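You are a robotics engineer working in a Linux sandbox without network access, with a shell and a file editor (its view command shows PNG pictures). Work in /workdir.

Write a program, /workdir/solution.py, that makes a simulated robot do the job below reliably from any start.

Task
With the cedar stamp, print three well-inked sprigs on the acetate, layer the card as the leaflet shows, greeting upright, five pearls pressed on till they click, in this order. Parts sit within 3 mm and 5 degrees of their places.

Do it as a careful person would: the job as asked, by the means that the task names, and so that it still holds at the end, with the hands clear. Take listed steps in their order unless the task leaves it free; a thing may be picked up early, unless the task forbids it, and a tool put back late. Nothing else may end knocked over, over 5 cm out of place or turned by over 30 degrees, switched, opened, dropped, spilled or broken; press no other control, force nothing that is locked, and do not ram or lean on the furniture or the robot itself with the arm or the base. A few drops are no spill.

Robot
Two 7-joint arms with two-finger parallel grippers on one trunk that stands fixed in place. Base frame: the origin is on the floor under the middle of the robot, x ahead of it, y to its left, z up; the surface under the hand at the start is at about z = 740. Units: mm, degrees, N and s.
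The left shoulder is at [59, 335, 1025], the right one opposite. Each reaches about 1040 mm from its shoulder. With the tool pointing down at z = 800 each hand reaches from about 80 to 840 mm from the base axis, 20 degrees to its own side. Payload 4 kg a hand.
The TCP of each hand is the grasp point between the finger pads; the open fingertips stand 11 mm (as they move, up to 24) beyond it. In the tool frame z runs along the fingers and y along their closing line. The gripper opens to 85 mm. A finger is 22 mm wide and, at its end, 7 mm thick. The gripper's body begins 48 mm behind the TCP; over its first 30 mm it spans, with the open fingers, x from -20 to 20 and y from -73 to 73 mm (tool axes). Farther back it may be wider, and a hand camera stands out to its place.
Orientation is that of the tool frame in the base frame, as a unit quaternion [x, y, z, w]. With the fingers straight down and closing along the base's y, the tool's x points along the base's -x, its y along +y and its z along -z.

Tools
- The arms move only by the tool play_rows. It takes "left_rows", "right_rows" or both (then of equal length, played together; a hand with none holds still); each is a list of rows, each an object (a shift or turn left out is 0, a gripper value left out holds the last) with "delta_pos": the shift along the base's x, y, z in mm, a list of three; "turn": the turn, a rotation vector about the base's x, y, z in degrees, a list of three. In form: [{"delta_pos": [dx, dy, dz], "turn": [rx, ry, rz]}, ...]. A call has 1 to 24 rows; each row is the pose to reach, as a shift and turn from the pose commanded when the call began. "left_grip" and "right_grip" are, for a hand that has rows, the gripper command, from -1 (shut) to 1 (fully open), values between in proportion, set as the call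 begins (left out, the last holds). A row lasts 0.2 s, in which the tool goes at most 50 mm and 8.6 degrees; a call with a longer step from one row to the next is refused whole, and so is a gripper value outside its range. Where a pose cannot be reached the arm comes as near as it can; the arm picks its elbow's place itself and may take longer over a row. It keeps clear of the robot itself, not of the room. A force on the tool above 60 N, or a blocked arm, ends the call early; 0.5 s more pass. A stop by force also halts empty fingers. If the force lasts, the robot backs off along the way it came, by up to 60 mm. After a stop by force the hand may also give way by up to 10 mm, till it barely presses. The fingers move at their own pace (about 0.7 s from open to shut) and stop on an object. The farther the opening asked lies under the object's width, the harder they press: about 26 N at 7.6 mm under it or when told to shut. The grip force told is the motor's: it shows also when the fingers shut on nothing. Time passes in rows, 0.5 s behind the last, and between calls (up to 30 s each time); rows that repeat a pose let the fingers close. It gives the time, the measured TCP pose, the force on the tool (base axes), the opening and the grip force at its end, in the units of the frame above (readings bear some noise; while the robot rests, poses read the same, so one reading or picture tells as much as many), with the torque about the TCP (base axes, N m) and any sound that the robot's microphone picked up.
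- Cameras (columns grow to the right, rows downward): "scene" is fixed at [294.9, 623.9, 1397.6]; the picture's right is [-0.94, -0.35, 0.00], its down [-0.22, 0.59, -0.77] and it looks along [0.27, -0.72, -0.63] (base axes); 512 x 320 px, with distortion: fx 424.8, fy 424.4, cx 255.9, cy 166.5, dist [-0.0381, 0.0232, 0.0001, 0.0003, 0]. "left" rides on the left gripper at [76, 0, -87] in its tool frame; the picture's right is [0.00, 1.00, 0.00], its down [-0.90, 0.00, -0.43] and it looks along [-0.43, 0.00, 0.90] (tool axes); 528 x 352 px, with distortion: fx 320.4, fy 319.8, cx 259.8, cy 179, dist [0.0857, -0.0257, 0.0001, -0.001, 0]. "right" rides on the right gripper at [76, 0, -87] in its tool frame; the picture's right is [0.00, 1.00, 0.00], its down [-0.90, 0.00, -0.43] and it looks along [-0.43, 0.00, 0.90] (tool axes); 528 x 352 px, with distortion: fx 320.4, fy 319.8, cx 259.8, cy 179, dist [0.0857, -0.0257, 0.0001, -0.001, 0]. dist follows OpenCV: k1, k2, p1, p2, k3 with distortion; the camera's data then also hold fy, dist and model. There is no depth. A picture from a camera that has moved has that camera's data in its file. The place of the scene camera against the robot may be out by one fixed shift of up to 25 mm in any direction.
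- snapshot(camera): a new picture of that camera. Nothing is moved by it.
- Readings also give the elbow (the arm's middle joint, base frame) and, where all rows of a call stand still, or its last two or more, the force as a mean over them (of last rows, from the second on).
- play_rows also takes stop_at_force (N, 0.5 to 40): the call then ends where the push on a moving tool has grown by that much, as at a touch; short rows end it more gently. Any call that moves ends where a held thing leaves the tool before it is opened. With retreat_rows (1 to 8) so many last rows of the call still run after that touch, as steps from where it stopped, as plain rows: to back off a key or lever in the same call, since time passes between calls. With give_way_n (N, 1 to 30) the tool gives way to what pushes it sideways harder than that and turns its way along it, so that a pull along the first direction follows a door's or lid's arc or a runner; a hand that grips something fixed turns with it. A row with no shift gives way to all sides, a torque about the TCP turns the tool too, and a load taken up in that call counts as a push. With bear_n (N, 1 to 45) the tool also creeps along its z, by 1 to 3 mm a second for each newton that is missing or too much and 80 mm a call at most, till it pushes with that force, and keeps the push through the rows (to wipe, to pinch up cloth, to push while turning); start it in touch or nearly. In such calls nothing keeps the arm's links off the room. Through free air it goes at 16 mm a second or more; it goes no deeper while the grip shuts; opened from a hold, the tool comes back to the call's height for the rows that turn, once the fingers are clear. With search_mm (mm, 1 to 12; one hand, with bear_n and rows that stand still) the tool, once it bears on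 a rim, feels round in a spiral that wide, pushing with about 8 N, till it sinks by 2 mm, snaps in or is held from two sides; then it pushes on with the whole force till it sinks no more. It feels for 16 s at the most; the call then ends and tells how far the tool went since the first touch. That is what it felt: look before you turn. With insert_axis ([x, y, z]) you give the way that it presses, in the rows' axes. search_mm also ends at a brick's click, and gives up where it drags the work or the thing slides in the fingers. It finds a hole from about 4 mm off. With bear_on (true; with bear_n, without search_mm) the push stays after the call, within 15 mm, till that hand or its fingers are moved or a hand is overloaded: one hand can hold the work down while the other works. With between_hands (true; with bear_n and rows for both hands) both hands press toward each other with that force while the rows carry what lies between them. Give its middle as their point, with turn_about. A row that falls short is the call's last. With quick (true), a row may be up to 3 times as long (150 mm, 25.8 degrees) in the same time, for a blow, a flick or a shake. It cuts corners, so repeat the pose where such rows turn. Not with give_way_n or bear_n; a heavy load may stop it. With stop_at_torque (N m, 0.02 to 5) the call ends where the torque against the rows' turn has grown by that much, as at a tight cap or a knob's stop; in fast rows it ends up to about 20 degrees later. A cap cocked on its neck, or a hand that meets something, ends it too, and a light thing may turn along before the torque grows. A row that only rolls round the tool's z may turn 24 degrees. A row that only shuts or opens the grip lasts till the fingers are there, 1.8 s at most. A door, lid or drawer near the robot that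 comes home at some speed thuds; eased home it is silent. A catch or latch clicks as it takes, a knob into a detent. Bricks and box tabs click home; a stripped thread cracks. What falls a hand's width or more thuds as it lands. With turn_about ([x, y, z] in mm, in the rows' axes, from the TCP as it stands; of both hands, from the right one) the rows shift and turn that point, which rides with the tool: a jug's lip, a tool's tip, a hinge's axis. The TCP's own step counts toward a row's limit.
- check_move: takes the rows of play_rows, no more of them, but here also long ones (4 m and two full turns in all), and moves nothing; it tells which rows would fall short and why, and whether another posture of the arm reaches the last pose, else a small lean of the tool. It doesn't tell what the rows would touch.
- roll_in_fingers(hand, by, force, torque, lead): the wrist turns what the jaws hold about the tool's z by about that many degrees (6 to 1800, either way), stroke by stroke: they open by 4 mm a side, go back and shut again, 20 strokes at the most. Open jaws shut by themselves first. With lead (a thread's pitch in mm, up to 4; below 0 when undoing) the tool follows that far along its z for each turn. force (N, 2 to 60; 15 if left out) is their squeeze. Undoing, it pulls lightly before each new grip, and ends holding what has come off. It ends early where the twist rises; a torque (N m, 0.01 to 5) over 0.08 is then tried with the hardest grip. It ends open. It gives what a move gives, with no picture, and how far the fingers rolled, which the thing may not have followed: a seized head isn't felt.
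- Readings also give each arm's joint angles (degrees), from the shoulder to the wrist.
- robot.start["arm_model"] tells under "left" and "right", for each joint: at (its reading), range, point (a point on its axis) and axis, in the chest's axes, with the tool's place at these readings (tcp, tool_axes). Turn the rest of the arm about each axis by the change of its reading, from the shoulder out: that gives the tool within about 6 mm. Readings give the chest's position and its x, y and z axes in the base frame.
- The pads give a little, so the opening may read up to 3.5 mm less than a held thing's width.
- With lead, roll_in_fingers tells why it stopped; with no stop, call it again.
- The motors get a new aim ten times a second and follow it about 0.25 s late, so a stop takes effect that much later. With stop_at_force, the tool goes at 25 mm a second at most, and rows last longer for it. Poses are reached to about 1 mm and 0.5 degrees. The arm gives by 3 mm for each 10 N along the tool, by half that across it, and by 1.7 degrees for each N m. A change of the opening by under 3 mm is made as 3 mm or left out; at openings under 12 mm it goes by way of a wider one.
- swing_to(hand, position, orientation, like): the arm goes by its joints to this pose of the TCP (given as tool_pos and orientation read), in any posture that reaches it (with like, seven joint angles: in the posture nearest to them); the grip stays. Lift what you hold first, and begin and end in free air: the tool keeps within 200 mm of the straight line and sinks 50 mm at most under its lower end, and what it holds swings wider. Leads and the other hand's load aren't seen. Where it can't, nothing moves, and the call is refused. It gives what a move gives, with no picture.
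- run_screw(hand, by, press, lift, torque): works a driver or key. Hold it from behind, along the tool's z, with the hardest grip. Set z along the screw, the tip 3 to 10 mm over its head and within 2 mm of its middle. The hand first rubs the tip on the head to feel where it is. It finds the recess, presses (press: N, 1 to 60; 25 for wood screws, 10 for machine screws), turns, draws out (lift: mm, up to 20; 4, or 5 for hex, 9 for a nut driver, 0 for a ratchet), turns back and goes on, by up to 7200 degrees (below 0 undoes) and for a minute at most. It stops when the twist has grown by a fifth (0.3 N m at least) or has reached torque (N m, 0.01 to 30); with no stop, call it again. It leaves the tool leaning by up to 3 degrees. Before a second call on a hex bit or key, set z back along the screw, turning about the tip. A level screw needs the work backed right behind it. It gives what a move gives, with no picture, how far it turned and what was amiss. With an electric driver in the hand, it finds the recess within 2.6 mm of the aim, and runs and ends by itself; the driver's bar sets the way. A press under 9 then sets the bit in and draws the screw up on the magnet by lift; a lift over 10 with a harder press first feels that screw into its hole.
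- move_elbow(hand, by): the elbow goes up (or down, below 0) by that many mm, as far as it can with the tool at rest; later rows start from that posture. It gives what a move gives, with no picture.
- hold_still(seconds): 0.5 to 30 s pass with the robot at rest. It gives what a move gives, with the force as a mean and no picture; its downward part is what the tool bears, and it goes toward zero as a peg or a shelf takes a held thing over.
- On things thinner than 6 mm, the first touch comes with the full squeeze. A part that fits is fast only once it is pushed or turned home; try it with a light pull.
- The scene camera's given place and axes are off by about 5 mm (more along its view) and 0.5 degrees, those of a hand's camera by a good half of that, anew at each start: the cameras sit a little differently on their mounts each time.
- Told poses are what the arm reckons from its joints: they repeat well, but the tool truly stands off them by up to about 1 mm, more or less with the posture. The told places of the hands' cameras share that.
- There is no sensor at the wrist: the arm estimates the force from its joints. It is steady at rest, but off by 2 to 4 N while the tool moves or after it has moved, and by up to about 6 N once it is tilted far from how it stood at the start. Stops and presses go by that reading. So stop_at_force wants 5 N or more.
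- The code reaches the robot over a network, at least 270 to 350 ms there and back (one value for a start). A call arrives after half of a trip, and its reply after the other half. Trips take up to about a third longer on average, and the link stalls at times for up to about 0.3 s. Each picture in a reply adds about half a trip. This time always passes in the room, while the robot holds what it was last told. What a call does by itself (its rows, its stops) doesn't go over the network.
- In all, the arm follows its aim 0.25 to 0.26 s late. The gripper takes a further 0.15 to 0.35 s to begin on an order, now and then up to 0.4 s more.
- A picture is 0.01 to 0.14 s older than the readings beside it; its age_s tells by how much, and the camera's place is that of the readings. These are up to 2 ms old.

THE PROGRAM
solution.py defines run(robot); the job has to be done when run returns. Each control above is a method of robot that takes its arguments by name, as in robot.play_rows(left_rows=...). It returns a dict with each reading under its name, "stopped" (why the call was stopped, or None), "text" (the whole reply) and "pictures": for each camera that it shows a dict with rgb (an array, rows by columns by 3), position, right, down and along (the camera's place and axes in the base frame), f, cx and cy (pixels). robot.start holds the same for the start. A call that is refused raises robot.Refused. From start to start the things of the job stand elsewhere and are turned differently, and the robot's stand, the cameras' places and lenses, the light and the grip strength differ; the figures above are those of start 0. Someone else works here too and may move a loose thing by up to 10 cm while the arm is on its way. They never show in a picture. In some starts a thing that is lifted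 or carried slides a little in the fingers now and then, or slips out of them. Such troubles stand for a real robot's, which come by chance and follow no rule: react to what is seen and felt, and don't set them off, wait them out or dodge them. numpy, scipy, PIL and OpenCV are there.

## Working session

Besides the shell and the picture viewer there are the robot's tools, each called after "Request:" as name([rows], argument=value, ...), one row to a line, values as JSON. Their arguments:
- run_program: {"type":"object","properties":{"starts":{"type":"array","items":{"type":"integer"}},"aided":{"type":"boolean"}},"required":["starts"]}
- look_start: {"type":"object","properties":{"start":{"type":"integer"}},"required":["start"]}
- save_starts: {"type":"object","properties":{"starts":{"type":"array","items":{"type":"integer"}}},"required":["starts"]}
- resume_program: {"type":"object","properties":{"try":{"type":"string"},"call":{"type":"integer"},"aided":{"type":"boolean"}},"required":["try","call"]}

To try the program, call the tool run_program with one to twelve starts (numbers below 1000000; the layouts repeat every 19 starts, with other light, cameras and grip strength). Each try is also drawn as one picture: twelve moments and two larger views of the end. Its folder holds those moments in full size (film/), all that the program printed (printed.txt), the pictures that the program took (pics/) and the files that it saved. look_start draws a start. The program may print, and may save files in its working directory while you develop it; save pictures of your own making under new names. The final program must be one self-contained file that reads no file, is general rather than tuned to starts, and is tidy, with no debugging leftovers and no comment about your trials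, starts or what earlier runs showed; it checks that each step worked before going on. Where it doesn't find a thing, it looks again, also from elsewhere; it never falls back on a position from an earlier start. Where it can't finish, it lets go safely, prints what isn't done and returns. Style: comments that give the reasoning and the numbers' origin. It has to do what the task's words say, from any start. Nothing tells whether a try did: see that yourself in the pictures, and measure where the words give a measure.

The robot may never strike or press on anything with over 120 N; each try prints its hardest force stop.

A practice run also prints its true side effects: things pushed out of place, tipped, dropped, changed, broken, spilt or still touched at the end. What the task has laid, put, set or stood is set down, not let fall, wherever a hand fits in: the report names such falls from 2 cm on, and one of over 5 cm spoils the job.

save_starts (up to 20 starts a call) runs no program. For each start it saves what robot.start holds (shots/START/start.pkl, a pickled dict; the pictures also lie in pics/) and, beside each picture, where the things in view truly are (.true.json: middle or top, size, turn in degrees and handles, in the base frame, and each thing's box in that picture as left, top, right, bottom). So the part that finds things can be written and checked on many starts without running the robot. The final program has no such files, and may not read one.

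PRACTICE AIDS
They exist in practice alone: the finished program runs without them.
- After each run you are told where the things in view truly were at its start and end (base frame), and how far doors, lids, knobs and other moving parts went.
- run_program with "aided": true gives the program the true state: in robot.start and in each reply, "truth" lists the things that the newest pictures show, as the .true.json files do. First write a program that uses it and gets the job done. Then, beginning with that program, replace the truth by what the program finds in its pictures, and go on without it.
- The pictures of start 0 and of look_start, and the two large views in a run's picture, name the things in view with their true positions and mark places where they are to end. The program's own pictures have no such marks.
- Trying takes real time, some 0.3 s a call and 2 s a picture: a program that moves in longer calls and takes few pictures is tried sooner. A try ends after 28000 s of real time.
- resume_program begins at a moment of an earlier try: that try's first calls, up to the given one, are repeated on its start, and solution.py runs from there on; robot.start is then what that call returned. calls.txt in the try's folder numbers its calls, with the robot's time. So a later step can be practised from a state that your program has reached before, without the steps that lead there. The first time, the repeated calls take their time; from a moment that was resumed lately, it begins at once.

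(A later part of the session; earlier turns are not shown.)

```bash
cd /workdir; mkdir -p dev; cat > dev/lib0.py <<'E'
import numpy as np, cv2, pickle
from scipy.spatial.transform import Rotation as Rot
DOWN = Rot.from_quat([0,1,0,0])
def ori(yaw=0, pitch=0, roll=0):
    # pitch>0: fingers point forward (+x at yaw 0)
    return Rot.from_euler('z',yaw,degrees=True)*Rot.from_euler('y',-pitch,degrees=True)*Rot.from_euler('x',roll,degrees=True)*DOWN
class Arm:
    def __init__(s, robot, hand):
        s.r=robot; s.h=hand; s.last=robot.start
        s.p=np.array(robot.start[hand+'_tool_pos'],float); s.R=Rot.from_quat(robot.start[hand+'_orientation'])
    def go(s, p, R=None, grip=None, step=40, hold=0, **kw):
        p=np.array(p,float); R=s.R if R is None else R
        d=p-s.p; rv=(R*s.R.inv()).as_rotvec(degrees=True)
        n=int(max(1,np.ceil(np.linalg.norm(d)/step),np.ceil(np.linalg.norm(rv)/8)))
        if n+hold>24:
            s.go(s.p+d/2, Rot.from_rotvec(rv/2,degrees=True)*s.R, grip, step, **kw)
            return s.go(p,R,grip,step,hold,**kw)
        rows=[{'delta_pos':(d*min(1,k/n)).tolist(),'turn':(rv*min(1,k/n)).tolist()} for k in range(1,n+1+hold)]
        a={s.h+'_rows':rows}
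        if grip is not None: a[s.h+'_grip']=grip
        o=s.r.play_rows(**a,**kw); s.last=o
        s.p=p; s.R=R
        if o['stopped']:
            s.p=np.array(o[s.h+'_tool_pos'],float)
        print(s.h,'go',np.round(p,1),'->',o[s.h+'_tool_pos'],o[s.h+'_contact_force'],o[s.h+'_grip_width'],o[s.h+'_finger_force'],o['stopped'],'t',o['clock'])
        return o
N=[0]
def snap(robot, cam, name=None):
    o=robot.snapshot(camera=cam)
    p=o['pictures'][cam]
    N[0]+=1
    pickle.dump({'pic':p,'truth':o.get('truth'),'o':{k:v for k,v in o.items() if k not in('pictures','truth')}},open(f'{name or N[0]}.pkl','wb'))
    return p
E
cat dev/lib0.py > solution.py; cat >> solution.py <<'E'
def run(robot):
    L=Arm(robot,'left'); R=Arm(robot,'right')
    o=L.go([450,350,1050],ori()); print(o['text']); print(o.keys(), o['pictures'].keys())
    by=-90
    for k,(y,z,x) in enumerate([(0,1000,720),(-130,1010,800),(0,1010,800),(130,1010,800),(-130,930,760),(0,930,760),(130,930,760)]):
        R.go([x,by+y,z],ori(0,25))
        snap(robot,'right',f'leaf{k}')
    R.go([600,by,900],ori())
    for k,(x,y) in enumerate([(540,-290),(690,-290),(520,-90),(620,-90),(730,-90),(700,70)]):
        R.go([x,y,860],ori(0,-10))
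        snap(robot,'right',f'r{k}')
    R.go([500,-300,1000],ori())
    for k,(x,y) in enumerate([(565,290),(540,110),(670,165)]):
        L.go([x,y,840],ori(0,0))
        snap(robot,'left',f'l{k}')
    L.go([500,300,1000],ori())
E
```

```text
(no output)
```

Request:
run_program(starts=[0], aided=true)

```text
start 0: the program ran to its end; ended at 53 s after 36 calls; force stops 0; side effects: none; picture: runs/002_start0/film.png
truly, at the start (base frame, mm): cedar stamp middle [670.0, 165.0, 758.0], turned -90.0 degrees; framed acetate window middle [540.0, 110.0, 750.0], turned -90.0 degrees; red ribbon band middle [660.0, -290.0, 757.0], turned -90.0 degrees; green spacer band middle [738.0, -290.0, 757.0], turned -90.0 degrees; gold card frame middle [540.0, -290.0, 757.0], turned -90.0 degrees; cream greeting band middle [495.0, -90.0, 757.0], turned -90.0 degrees; white holly band middle [742.0, -90.0, 761.0], turned -90.0 degrees; large red pearl middle [740.0, 40.0, 754.0], turned -90.0 degrees; large red pearl middle [675.0, 40.0, 754.0], turned -90.0 degrees; large red pearl middle [740.0, 98.0, 754.0], turned -90.0 degrees; large red pearl middle [675.0, 98.0, 754.0], turned -90.0 degrees; large red pearl middle [720.0, 294.0, 748.0], turned 62.0 degrees; music paper card back middle [620.0, -90.0, 764.0], turned -90.0 degrees; card project board middle [620.0, -90.0, 755.0], turned -90.0 degrees; green ink pad middle [565.0, 290.0, 748.0], turned -90.0 degrees
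truly, at the end (base frame, mm): cedar stamp middle [670.0, 165.0, 758.0], turned -90.0 degrees; framed acetate window middle [540.0, 110.0, 750.0], turned -90.0 degrees; red ribbon band middle [660.0, -290.0, 757.0], turned -90.0 degrees; green spacer band middle [738.0, -290.0, 757.0], turned -90.0 degrees; gold card frame middle [540.0, -290.0, 757.0], turned -90.0 degrees; cream greeting band middle [495.0, -90.0, 757.0], turned -90.0 degrees; white holly band middle [742.0, -90.0, 761.0], turned -90.0 degrees; large red pearl middle [740.0, 40.0, 754.0], turned -90.0 degrees; large red pearl middle [675.0, 40.0, 754.0], turned -90.0 degrees; large red pearl middle [740.0, 98.0, 754.0], turned -90.0 degrees; large red pearl middle [675.0, 98.0, 754.0], turned -90.0 degrees; large red pearl middle [720.0, 294.0, 748.0], turned 62.0 degrees; red napkin middle [564.0, -545.0, 757.0], its own corners [[629.0, -448.0, 745.0], [587.0, -514.0, 740.0], [487.0, -640.0, 741.0], [609.0, -533.0, 778.0]], 28% lying open; green ink pad middle [565.0, 290.0, 748.0], turned -90.0 degrees; folded cream t-shirt middle [773.0, -543.0, 771.0], turned -89.0 degrees; folded cream t-shirt middle [766.0, -538.0, 750.0], turned -91.0 degrees
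 85.3
right_finger_force: 0.1
right_joint angles: [-11.8, 29.9, -47.8, 79.0, 22.0, 80.7, 144.2]
right_elbow: [260.1, -378.9, 1392.1]
left joints allow a turn about the tool's z of: [0.0, -360.0]
chest position: [-0.0, -0.1, 1024.9]
chest axes: [[1.0, 0.0, 0.0], [0.0, 1.0, 0.0], [0.0, 0.0, 1.0]]
dict_keys(['stopped', 'text', 'clock', 'left_tool_pos', 'left_orientation', 'left_contact_force', 'left_ft_torque', 'left_grip_width', 'left_finger_force', 'left_joint angles', 'left_elbow', 'right_tool_pos', 'right_orientation', 'right_contact_force', 'right_ft_torque', 'right_grip_width', 'right_finger_force', 'right_joint angles', 'right_elbow', "left joints allow a turn about the tool's z of", 'chest position', 'chest axes', 'truth', 'pictures']) dict_keys([])
right go [ 720.  -90. 1000.] -> [719.7, -89.2, 999.8] [-2.4, 0.4, -0.1] 85.3 0.1 None t 3.3
right go [ 800. -220. 1010.] -> [800.3, -219.1, 1009.9] [-1.2, -0.3, 0.5] 85.3 0.0 None t 5.4
right go [ 800.  -90. 1010.] -> [799.0, -89.4, 1009.7] [-1.1, 0.1, 1.0] 85.3 0.2 None t 7.8
right go [ 800.   40. 1010.] -> [799.0, -10.5, 1009.8] [-0.8, -0.9, 0.9] 85.3 0.1 None t 10.2
right go [ 760. -220.  930.] -> [759.4, -269.1, 928.8] [-1.4, 0.4, 1.2] 85.3 0.1 None t 14.2
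right go [760. -90. 930.] -> [758.5, -141.3, 930.0] [-0.2, 2.2, 0.7] 85.3 0.0 None t 17.1
right go [760.  40. 930.] -> [758.5, -11.1, 928.9] [-1.3, -0.5, 0.2] 85.3 0.0 None t 19.4
right go [600. -90. 900.] -> [599.7, -139.5, 899.5] [-1.2, -0.3, 0.5] 85.3 0.1 None t 22.6
right go [ 540. -290.  860.] -> [539.3, -340.1, 859.5] [-0.1, 1.0, 1.0] 85.3 0.1 None t 24.9
right go [ 690. -290.  860.] -> [689.4, -340.1, 859.7] [-1.2, 0.0, 1.2] 85.3 0.1 None t 27.2
right go [520. -90. 860.] -> [518.9, -140.4, 859.4] [-0.6, 0.0, 1.2] 85.3 0.1 None t 30.1
right go [620. -90. 860.] -> [618.5, -140.0, 859.1] [-1.5, -0.5, 0.8] 85.3 0.1 None t 32.1
right go [730. -90. 860.] -> [705.3, -140.2, 858.9] [-0.8, -0.1, 2.2] 85.3 0.0 None t 34.8
right go [700.  70. 860.] -> [697.5, -108.7, 858.8] [-0.7, -0.7, 0.3] 85.3 0.0 None t 37.2
right go [ 500. -300. 1000.] -> [497.2, -479.4, 999.3] [-0.4, 0.5, 0.6] 85.3 0.0 None t 41.6
left go [565. 290. 840.] -> [565.3, 289.6, 840.4] [2.1, -0.1, 0.0] 85.3 0.0 None t 43.9
left go [540. 110. 840.] -> [540.2, 111.3, 839.9] [0.6, 0.8, 0.3] 85.3 0.0 None t 46.9
left go [670. 165. 840.] -> [669.4, 164.6, 840.5] [-0.4, -0.1, -0.1] 85.3 0.0 None t 49.8
left go [ 500.  300. 1000.] -> [500.1, 300.1, 1000.0] [0.2, 0.7, -1.1] 85.3 0.0 None t 53.3
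```

```bash
cd /workdir; ls runs/002_start0 runs/002_start0/pics | head -80; head -30 runs/002_start0/printed.txt; cat runs/002_start0/calls.txt | head -20
cat > dev/mont.py <<'E'
import sys,pickle,cv2,numpy as np
# usage: mont.py out scale cols rot files...
out,sc,cols,rot=sys.argv[1],float(sys.argv[2]),int(sys.argv[3]),int(sys.argv[4])
ims=[]
for f in sys.argv[5:]:
    im=pickle.load(open(f,'rb'))['pic']['rgb'][...,::-1] if f.endswith('pkl') else cv2.imread(f)
    if rot: im=im[::-1,::-1]
    im=cv2.resize(np.ascontiguousarray(im),None,fx=sc,fy=sc,interpolation=cv2.INTER_CUBIC if sc>=1 else cv2.INTER_AREA)
    cv2.putText(im,f.split('/')[-1],(4,14),0,0.5,(255,0,255),1)
    ims.append(im)
h=max(i.shape[0] for i in ims); w=max(i.shape[1] for i in ims)
M=np.zeros((h*((len(ims)+cols-1)//cols),w*cols,3),np.uint8)
for k,i in enumerate(ims): M[k//cols*h:k//cols*h+i.shape[0],k%cols*w:k%cols*w+i.shape[1]]=i
cv2.imwrite(out,M)
E
python3 dev/mont.py pics/a.png 1.5 2 1 runs/002_start0/leaf{0,1,2,4,5,6}.pkl
```

```text
runs/002_start0:
calls.txt
film
film.png
l0.pkl
l1.pkl
l2.pkl
leaf0.pkl
leaf1.pkl
leaf2.pkl
leaf3.pkl
leaf4.pkl
leaf5.pkl
leaf6.pkl
pics
printed.txt
r0.pkl
r1.pkl
r2.pkl
r3.pkl
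r4.pkl
r5.pkl
solution.py

runs/002_start0/pics:
000_left.json
000_left.png
000_right.json
000_right.png
000_scene.json
000_scene.png
003_right.json
003_right.png
006_right.json
006_right.png
008_right.json
008_right.png
010_right.json
010_right.png
013_right.json
013_right.png
016_right.json
016_right.png
018_right.json
018_right.png
022_right.json
022_right.png
024_right.json
024_right.png
027_right.json
027_right.png
029_right.json
029_right.png
032_right.json
032_right.png
034_right.json
034_right.png
038_left.json
038_left.png
041_left.json
041_left.png
043_left.json
043_left.png
left go [ 450.  350. 1050.] -> [449.4, 350.5, 1049.9] [1.9, -2.0, -0.5] 85.3 0.1 None t 1.3
clock: 1.3
left_tool_pos: [449.4, 350.5, 1049.9]
left_orientation: [0.0, 1.0, -0.001, 0.002]
left_contact_force: [1.9, -2.0, -0.5]
left_ft_torque: [0.34, 0.43, 0.08]
left_grip_width: 85.3
left_finger_force: 0.1
left_joint angles: [-27.9, 14.0, -31.4, 92.0, 7.4, 75.9, 175.5]
left_elbow: [144.1, 382.1, 1434.1]
right_tool_pos: [508.0, -193.0, 1033.9]
right_orientation: [0.0, 1.0, 0.0, 0.0]
right_contact_force: [-0.3, -0.5, 0.0]
right_ft_torque: [0.1, -0.03, -0.06]
right_grip_width: 85.3
right_finger_force: 0.1
right_joint angles: [-11.8, 29.9, -47.8, 79.0, 22.0, 80.7, 144.2]
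right_elbow: [260.1, -378.9, 1392.1]
left joints allow a turn about the tool's z of: [0.0, -360.0]
chest position: [-0.0, -0.1, 1024.9]
chest axes: [[1.0, 0.0, 0.0], [0.0, 1.0, 0.0], [0.0, 0.0, 1.0]]
dict_keys(['stopped', 'text', 'clock', 'left_tool_pos', 'left_orientation', 'left_contact_force', 'left_ft_torque', 'left_grip_width', 'left_finger_force', 'left_joint angles', 'left_elbow', 'right_tool_pos', 'right_orientation', 'right_contact_force', 'right_ft_torque', 'right_grip_width', 'right_finger_force', 'right_joint angles', 'right_elbow', "left joints allow a turn about the tool's z of", 'chest position', 'chest axes', 'truth', 'pictures']) dict_keys([])
right go [ 720.  -90. 1000.] -> [719.7, -89.2, 999.8] [-2.4, 0.4, -0.1] 85.3 0.1 None t 3.3
right go [ 800. -220. 1010.] -> [800.3, -219.1, 1009.9] [-1.2, -0.3, 0.5] 85.3 0.0 None t 5.4
right go [ 800.  -90. 1010.] -> [799.0, -89.4, 1009.7] [-1.1, 0.1, 1.0] 85.3 0.2 None t 7.8
right go [ 800.   40. 1010.] -> [799.0, -10.5, 1009.8] [-0.8, -0.9, 0.9] 85.3 0.1 None t 10.2
right go [ 760. -220.  930.] -> [759.4, -269.1, 928.8] [-1.4, 0.4, 1.2] 85.3 0.1 None t 14.2
right go [760. -90. 930.] -> [758.5, -141.3, 930.0] [-0.2, 2.2, 0.7] 85.3 0.0 None t 17.1
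right go [760.  40. 930.] -> [758.5, -11.1, 928.9] [-1.3, -0.5, 0.2] 85.3 0.0 None t 19.4
right go [600. -90. 900.] -> [599.7, -139.5, 899.5] [-1.2, -0.3, 0.5] 85.3 0.1 None t 22.6
1 1.3 s play_rows
2 3.3 s play_rows
3 3.7 s snapshot
4 5.4 s play_rows
5 5.8 s snapshot
6 7.8 s play_rows
7 8.1 s snapshot
8 10.2 s play_rows
9 10.5 s snapshot
10 14.2 s play_rows
11 14.5 s snapshot
12 17.1 s play_rows
13 17.4 s snapshot
14 19.4 s play_rows
15 19.7 s snapshot
16 22.6 s play_rows
17 24.9 s play_rows
18 25.2 s snapshot
19 27.2 s play_rows
20 27.7 s snapshot
```

View /workdir/pics/a.png

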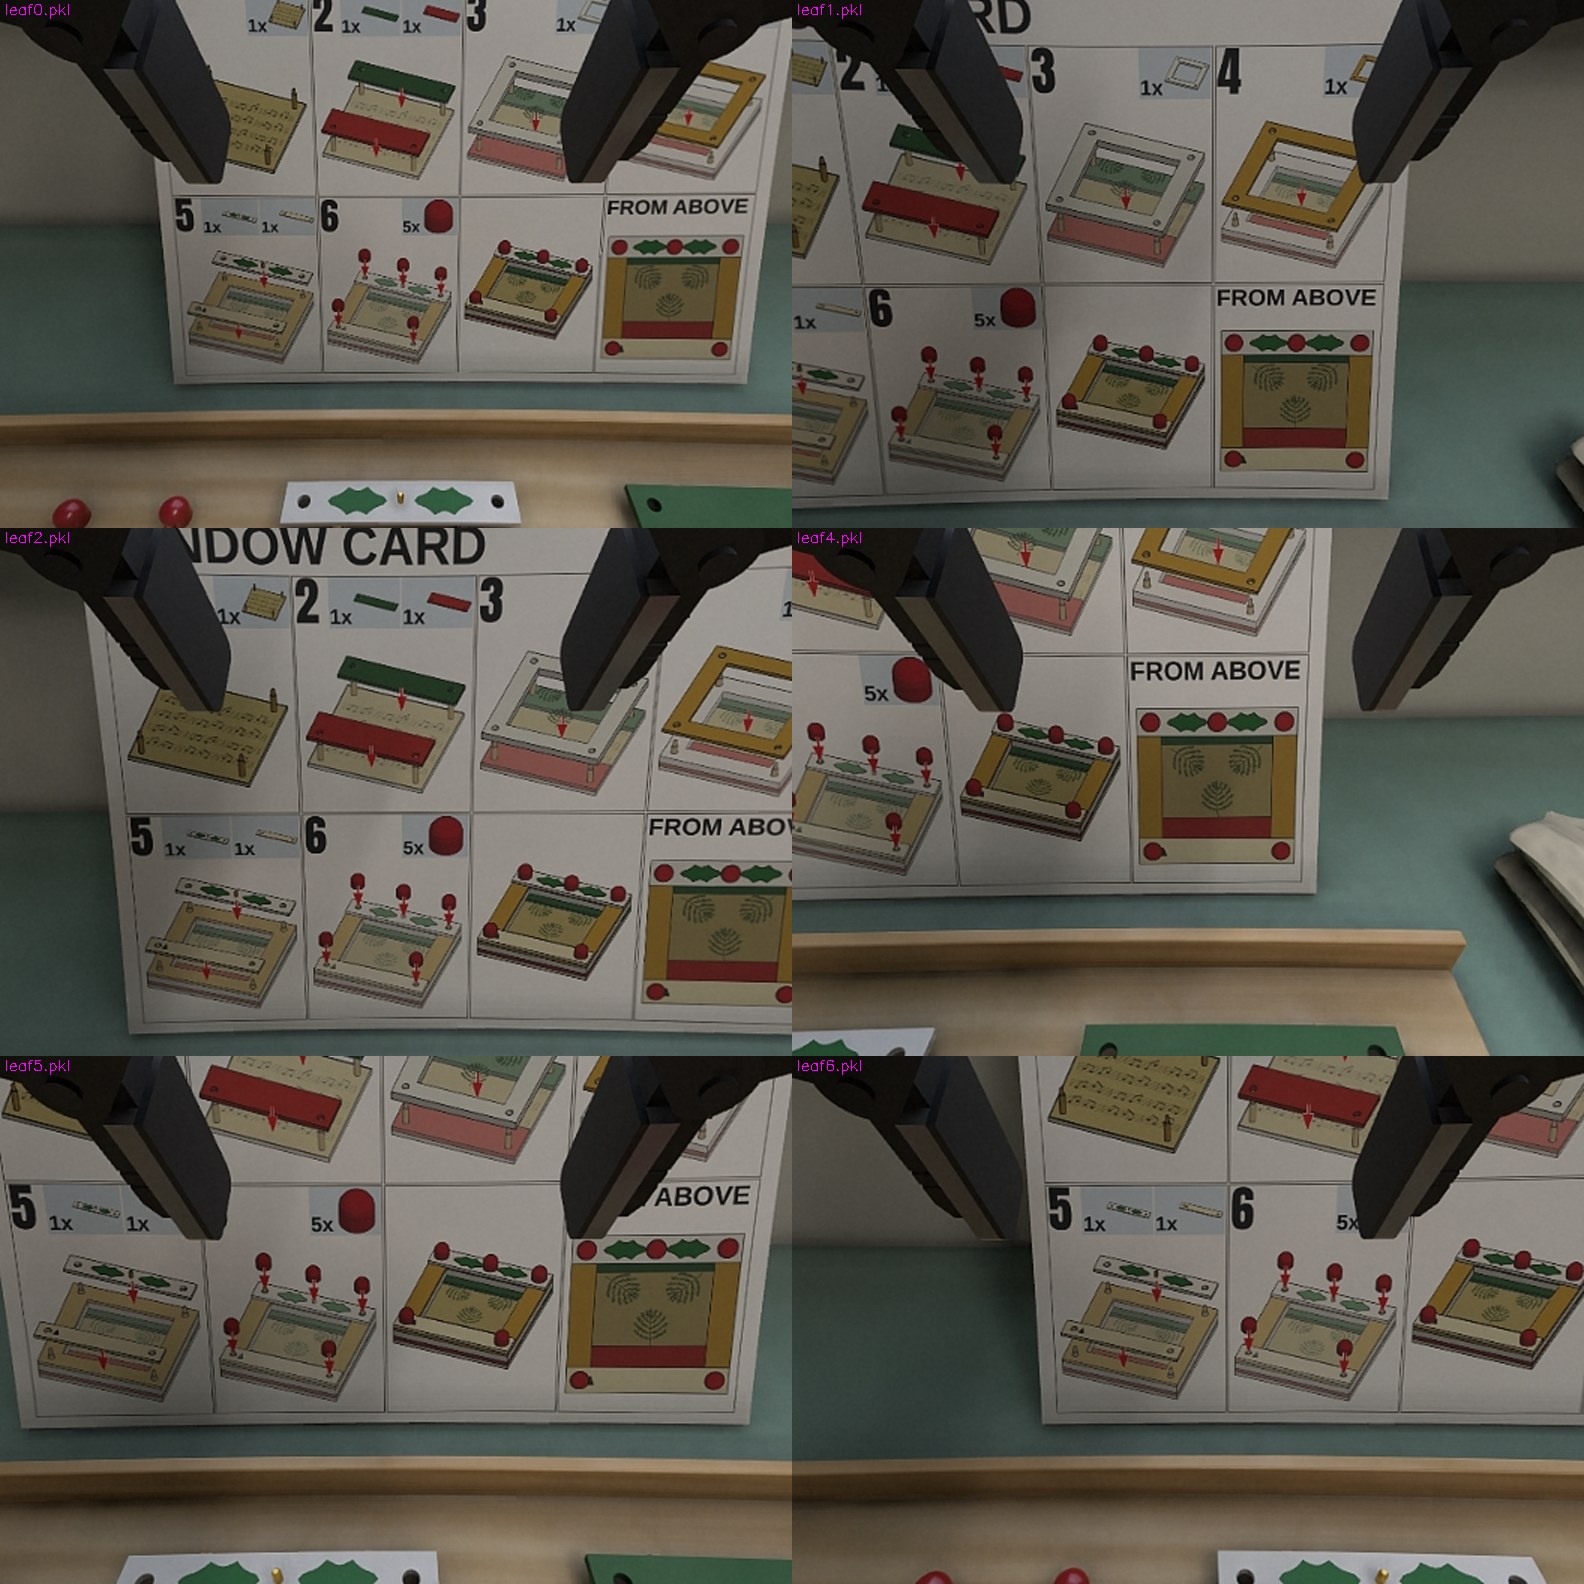

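```bash
cd /workdir; python3 dev/mont.py pics/a.png 1.5 2 1 runs/002_start0/{r0,r1,r2,r3,l0,l1,l2,r4}.pkl
python3 - <<'E'
import pickle,cv2,numpy as np
a=pickle.load(open('/workdir/runs/002_start0/leaf5.pkl','rb'))['pic']['rgb'][::-1,::-1,::-1]
b=pickle.load(open('/workdir/runs/002_start0/leaf1.pkl','rb'))['pic']['rgb'][::-1,::-1,::-1]
f=lambda i:np.clip(cv2.resize(np.ascontiguousarray(i),None,fx=5,fy=5,interpolation=cv2.INTER_CUBIC)*1.7,0,255).astype('u1')
cv2.imwrite('/workdir/pics/b.png',np.hstack([f(a[105:240,365:510]),f(b[60:195,155:290])]))
E
```

```text
(no output)
```

View /workdir/pics/a.png

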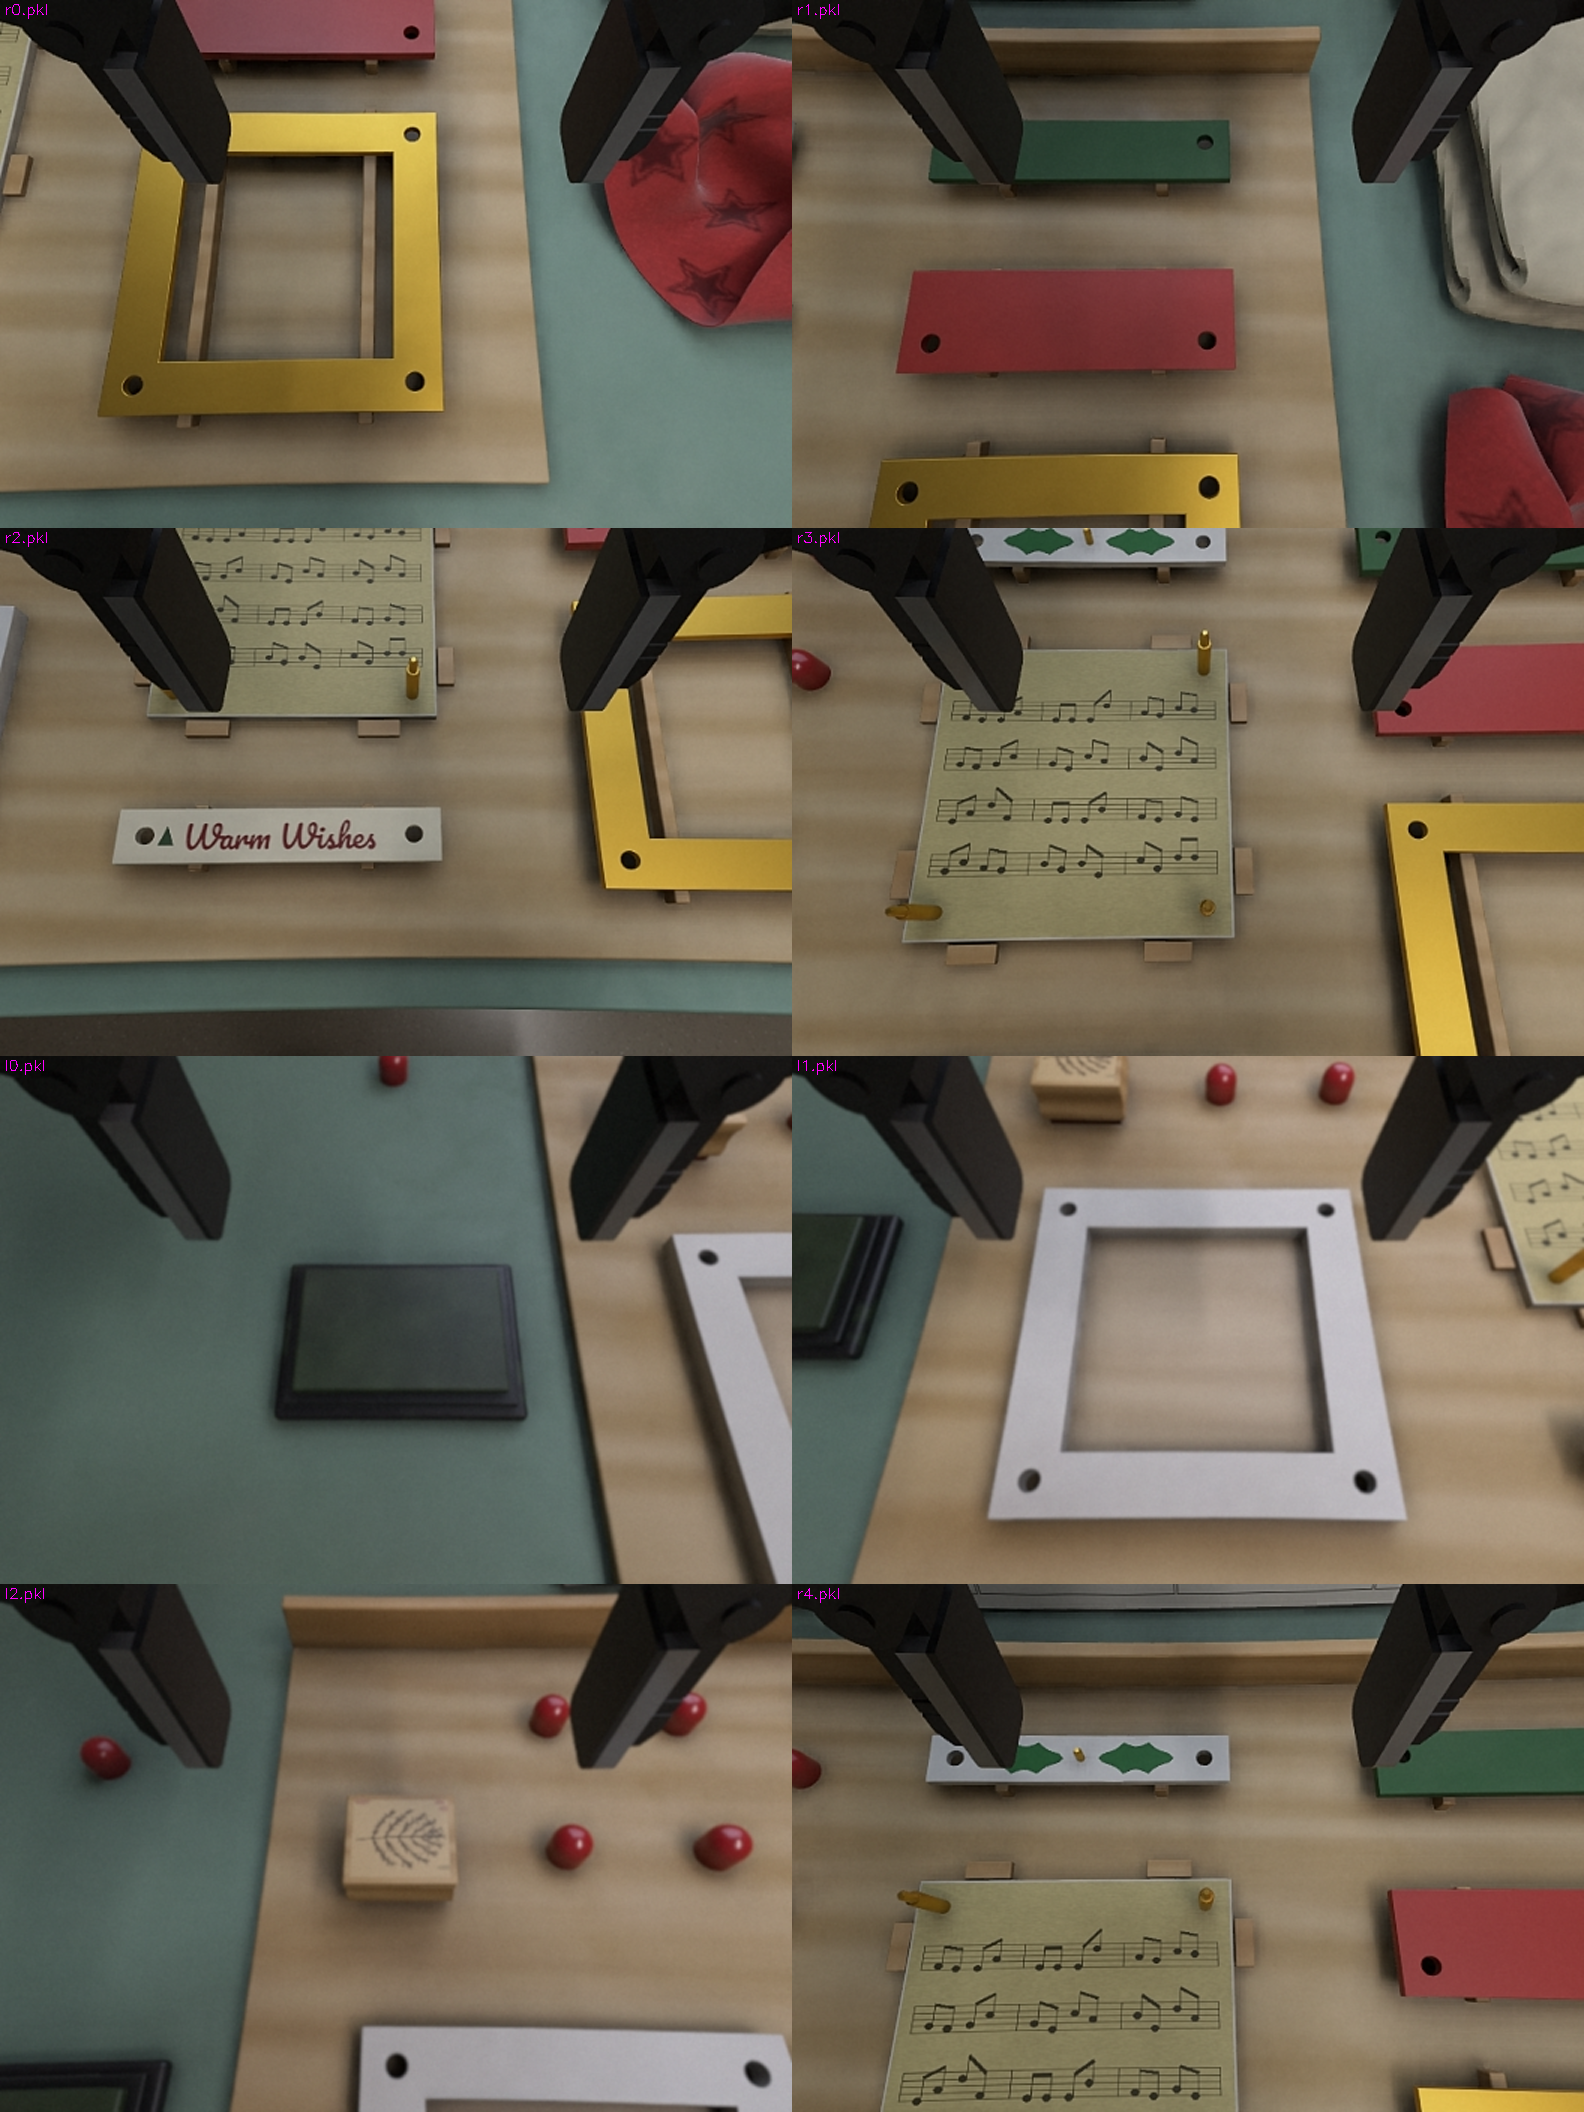

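View /workdir/pics/b.png

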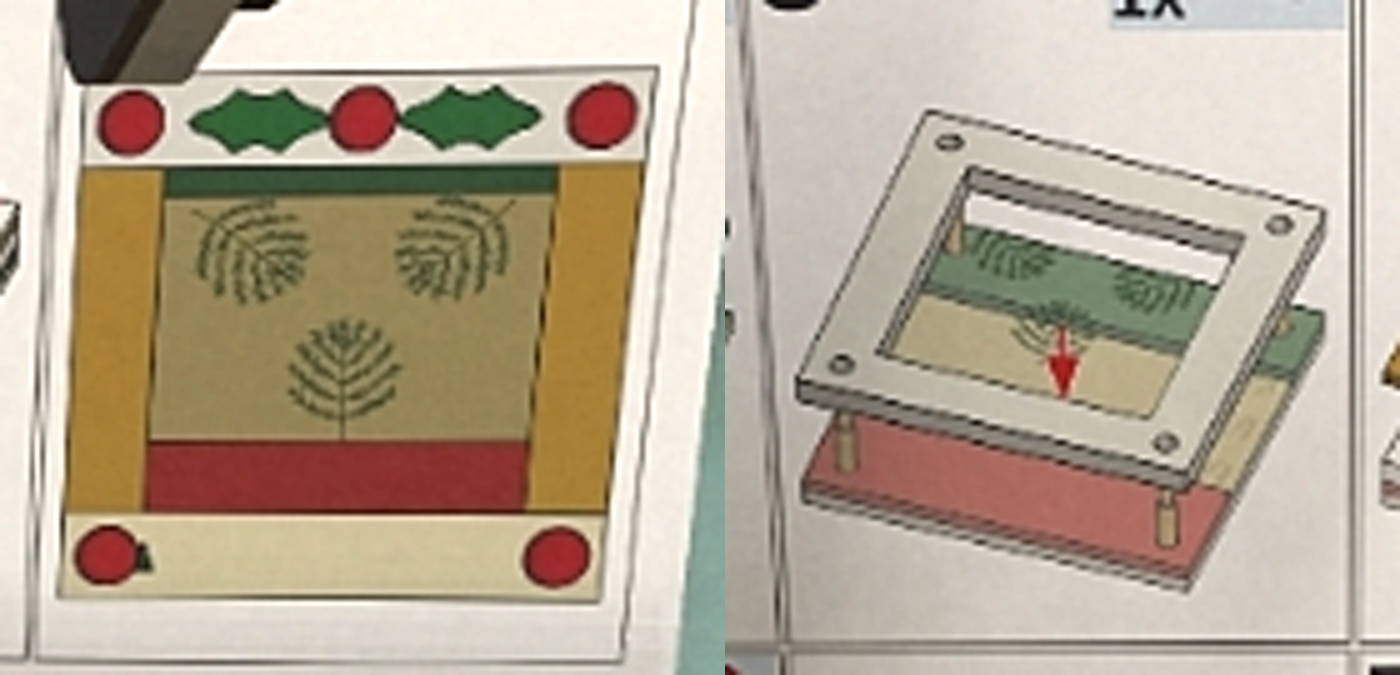

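View /workdir/runs/002_start0/film.png

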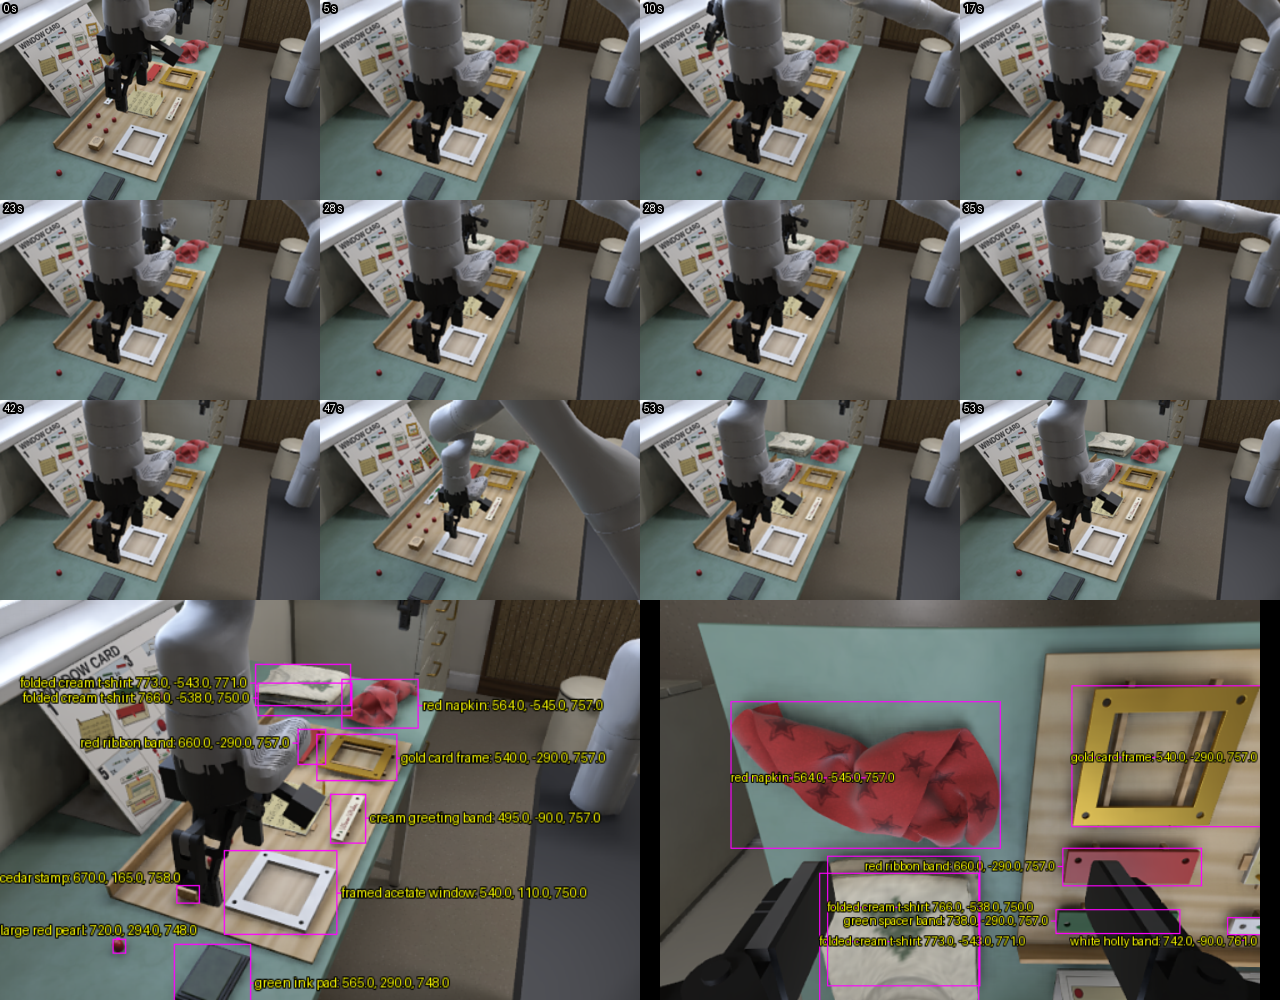

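```bash
cd /workdir; ls runs/002_start0/film; python3 -c "
import pickle
d=pickle.load(open('runs/002_start0/l1.pkl','rb'))
print(d['truth']); print(d['o']['text'])
from PIL import Image
import glob
print([Image.open(f).size for f in sorted(glob.glob('runs/002_start0/film/*.png'))])
"
```

```text
00_0s.png
01_5s.png
02_10s.png
03_17s.png
04_23s.png
05_28s.png
06_28s.png
07_35s.png
08_42s.png
09_47s.png
10_53s.png
11_53s.png
[{'name': 'cedar stamp', 'centre': [670.0, 165.0, 758.0], 'size': [40.0, 36.0, 24.0], 'yaw': -90.0, 'tilt': 0, 'foot_top_z': [746.0, 770.0]}, {'name': 'framed acetate window', 'centre': [540.0, 110.0, 750.0], 'size': [135.0, 135.0, 9.0], 'yaw': -90.0, 'tilt': 0, 'foot_top_z': [746.0, 755.0]}, {'name': 'red ribbon band', 'centre': [660.0, -290.0, 757.0], 'size': [135.0, 42.0, 5.0], 'yaw': -90.0, 'tilt': 0, 'foot_top_z': [755.0, 760.0]}, {'name': 'green spacer band', 'centre': [738.0, -290.0, 757.0], 'size': [135.0, 30.0, 5.0], 'yaw': -90.0, 'tilt': 0, 'foot_top_z': [755.0, 760.0]}, {'name': 'gold card frame', 'centre': [540.0, -290.0, 757.0], 'size': [135.0, 135.0, 4.0], 'yaw': -90.0, 'tilt': 0, 'foot_top_z': [755.0, 759.0]}, {'name': 'cream greeting band', 'centre': [495.0, -90.0, 757.0], 'size': [135.0, 23.0, 4.0], 'yaw': -90.0, 'tilt': 0, 'foot_top_z': [755.0, 759.0]}, {'name': 'white holly band', 'centre': [742.0, -90.0, 761.0], 'size': [135.0, 23.0, 12.0], 'yaw': -90.0, 'tilt': 0, 'foot_top_z': [755.0, 767.0]}, {'name': 'large red pearl', 'centre': [740.0, 40.0, 754.0], 'size': [16.0, 16.0, 16.0], 'yaw': -90.0, 'tilt': 0, 'foot_top_z': [746.0, 762.0]}, {'name': 'large red pearl', 'centre': [675.0, 40.0, 754.0], 'size': [16.0, 16.0, 16.0], 'yaw': -90.0, 'tilt': 0, 'foot_top_z': [746.0, 762.0]}, {'name': 'large red pearl', 'centre': [740.0, 98.0, 754.0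], 'size': [16.0, 16.0, 16.0], 'yaw': -90.0, 'tilt': 0, 'foot_top_z': [746.0, 762.0]}, {'name': 'large red pearl', 'centre': [675.0, 98.0, 754.0], 'size': [16.0, 16.0, 16.0], 'yaw': -90.0, 'tilt': 0, 'foot_top_z': [746.0, 762.0]}, {'name': 'large red pearl', 'centre': [720.0, 294.0, 748.0], 'size': [16.0, 16.0, 16.0], 'yaw': 62.0, 'tilt': 0, 'foot_top_z': [740.0, 756.0]}, {'name': 'green ink pad', 'centre': [565.0, 290.0, 748.0], 'size': [96.0, 68.0, 16.0], 'yaw': -90.0, 'tilt': 0, 'foot_top_z': [740.0, 755.0]}, {'name': 'music paper card back', 'centre': [620.0, -90.0, 764.0], 'size': [135.0, 135.0, 36.0], 'yaw': -90.0, 'tilt': 0, 'foot_top_z': [746.0, 782.0]}, {'name': 'card project board', 'centre': [620.0, -90.0, 755.0], 'size': [620.0, 350.0, 30.0], 'yaw': -90.0, 'tilt': 0, 'foot_top_z': [740.0, 770.0]}, {'name': 'red napkin', 'centre': [564.0, -545.0, 757.0], 'corners': [[513.0, -685.0, 742.0], [629.0, -448.0, 745.0], [548.0, -442.0, 743.0], [491.0, -663.0, 746.0]], 'top_z': 792.0, 'own_corners': [[629.0, -448.0, 745.0], [587.0, -514.0, 740.0], [487.0, -640.0, 741.0], [609.0, -533.0, 778.0]], 'lies_open': 0.28}]
taken
[(640, 400), (640, 400), (640, 400), (640, 400), (640, 400), (640, 400), (640, 400), (640, 400), (640, 400), (640, 400), (640, 400), (640, 400)]
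```

```bash
cd /workdir; cat > dev/lib0.py <<'E'
import numpy as np, cv2, pickle
from scipy.spatial.transform import Rotation as Rot
np.set_printoptions(suppress=True,precision=2)
DOWN = Rot.from_quat([0,1,0,0])
def ori(yaw=0, pitch=0, roll=0):
    # pitch>0: fingers point forward (+x at yaw 0)
    return Rot.from_euler('z',yaw,degrees=True)*Rot.from_euler('y',-pitch,degrees=True)*Rot.from_euler('x',roll,degrees=True)*DOWN
def angles(R):
    y,p,r=(R*DOWN.inv()).as_euler('ZYX',degrees=True); return np.array([y,-p,r])
def cmd(w): return float(np.clip(w/42.5-1,-1,1))
class Arm:
    def __init__(s, robot, hand):
        s.r=robot; s.h=hand; s.take(robot.start); s.a=angles(s.R)
    def take(s,o):
        s.last=o; s.p=np.array(o[s.h+'_tool_pos'],float); s.R=Rot.from_quat(o[s.h+'_orientation'])
        s.F=np.array(o[s.h+'_contact_force']); s.w=o[s.h+'_grip_width']
    def rows(s,rows,grip=None,tag='',**kw):
        a={s.h+'_rows':rows}
        if grip is not None: a[s.h+'_grip']=cmd(grip)
        o=s.r.play_rows(**a,**kw); s.take(o)
        extra=[l for l in o['text'].split('\n') if not l.startswith(('left_','right_','chest','clock')) and 'joints allow' not in l]
        print(s.h[0],tag,'->',s.p,angles(s.R),'F',s.F,'w',s.w,o[s.h+'_finger_force'],'t',o['clock'],extra or '')
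        return o
    def go(s, p, a=None, grip=None, step=40, hold=0, **kw):
        p=np.array(p,float); a=s.a if a is None else np.array(list(a)+[0,0],float)[:3]
        d=p-s.p; da=a-s.a
        n=int(max(1,np.ceil(np.linalg.norm(d)/step),np.ceil(np.linalg.norm(da)/7.5)))
        if n+hold>24 or abs(da[0])>170:
            s.go(s.p+d/2, s.a+da/2, grip, step, **kw)
            return s.go(p,a,grip,step,hold,**kw)
        e=(ori(*s.a)*s.R.inv()).as_rotvec()
        rows=[]
        for k in range(1,n+1+hold):
            f=min(1,k/n)
            rows.append({'delta_pos':(d*f).tolist(),'turn':(Rot.from_rotvec(-e*(1-f))*ori(*(s.a+da*f))*s.R.inv()).as_rotvec(degrees=True).tolist()})
        s.a=a
        return s.rows(rows,grip,tag=f'go {p} {a}',**kw)
    def grip(s,w,n=1):
        return s.rows([{}]*n,w,tag=f'grip {w}')
    def rel(s,d,n=1,**kw):
        return s.rows([{'delta_pos':(np.array(d,float)*k/n).tolist()} for k in range(1,n+1)],tag=f'rel {d}',**kw)
N=[0]
def snap(robot, cam, name=None):
    o=robot.snapshot(camera=cam)
    p=o['pictures'][cam]
    N[0]+=1
    pickle.dump({'pic':p,'cam':cam,'truth':o.get('truth'),'o':{k:v for k,v in o.items() if k not in('pictures','truth')}},open(f'{name or N[0]}.pkl','wb'))
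    return o
def tr(o,name):
    return [(t['centre'],t['yaw'],t['tilt'],t['foot_top_z']) for t in o['truth'] if name in t['name']]
E
cat dev/lib0.py > solution.py; cat >> solution.py <<'E'
def run(robot):
    L=Arm(robot,'left'); R=Arm(robot,'right')
    o=robot.check_move(right_rows=[{'delta_pos':[200,200,-250]},{'delta_pos':[300,200,-250]}]); print(o)
    o=robot.check_move(right_rows=[{'delta_pos':[100,100,-250],'turn':[0,0,-90]}]); print(o)
    L.go([450,420,1050],[20])
    # fingertip lengths on the bare board
    R.go([560,-190,830],[0])
    for w in [85,60,42,30,20,0]:
        R.go([715,-190,800],[-90],grip=w,hold=3)
        R.go([715,-190,775 if w<70 else 765])
        R.rel([0,0,-14],14,stop_at_force=6)
        o=robot.hold_still(seconds=0.6); R.take(o); print('   still',R.p,R.F)
        R.rel([0,0,1]); R.rel([0,0,1]); 
        R.rel([0,0,20],2)
    R.go([620,-90,860],[-90],grip=85)
    for d in [[0.3,0,0],[0.3,0,0],[0.3,0,0],[-0.3,0,0],[-0.3,0,0],[0,0.5,0],[0,0.5,0],[0,-0.5,0],[0,-0.5,0],[0,0,0.5],[0,0,-0.5],[0,0,0]]:
        R.rel(d)
    k=0
    for p,a in [([620,-90,860],[0]),([620,-90,860],[-90]),([620,-90,860],[-180]),([620,-90,860],[-270]),([600,-90,900],[-135,10]),([600,-90,830],[-45,-10]),([540,-146,810],[0,35]),([650,-146,810],[0,35])]:
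        R.go(p,a,hold=2); snap(robot,'right',f'c{k}'); k+=1
    for p,a in [([560,-290,860],[0]),([690,-290,850],[0]),([510,-90,830],[0]),([735,-90,830],[0,15])]:
        R.go([p[0],p[1],880],a); R.go(p,a,hold=2); snap(robot,'right',f'c{k}'); k+=1
    R.go([600,-200,950],[0])
    R.go([450,-420,1000],[-20])
    for p,a in [([540,110,850],[0]),([540,110,850],[90]),([670,165,810],[90,0]),([660,165,800],[0,40]),([670,190,800],[270,40]),([675,98,800],[270,0]),([665,98,790],[0,40]),([565,290,830],[90,0]),([565,270,800],[90,40])]:
        L.go([p[0],p[1],880],a); L.go(p,a,hold=2); snap(robot,'left',f'c{k}'); k+=1; L.rel([0,0,60],2)
E
```

```text
(no output)
```

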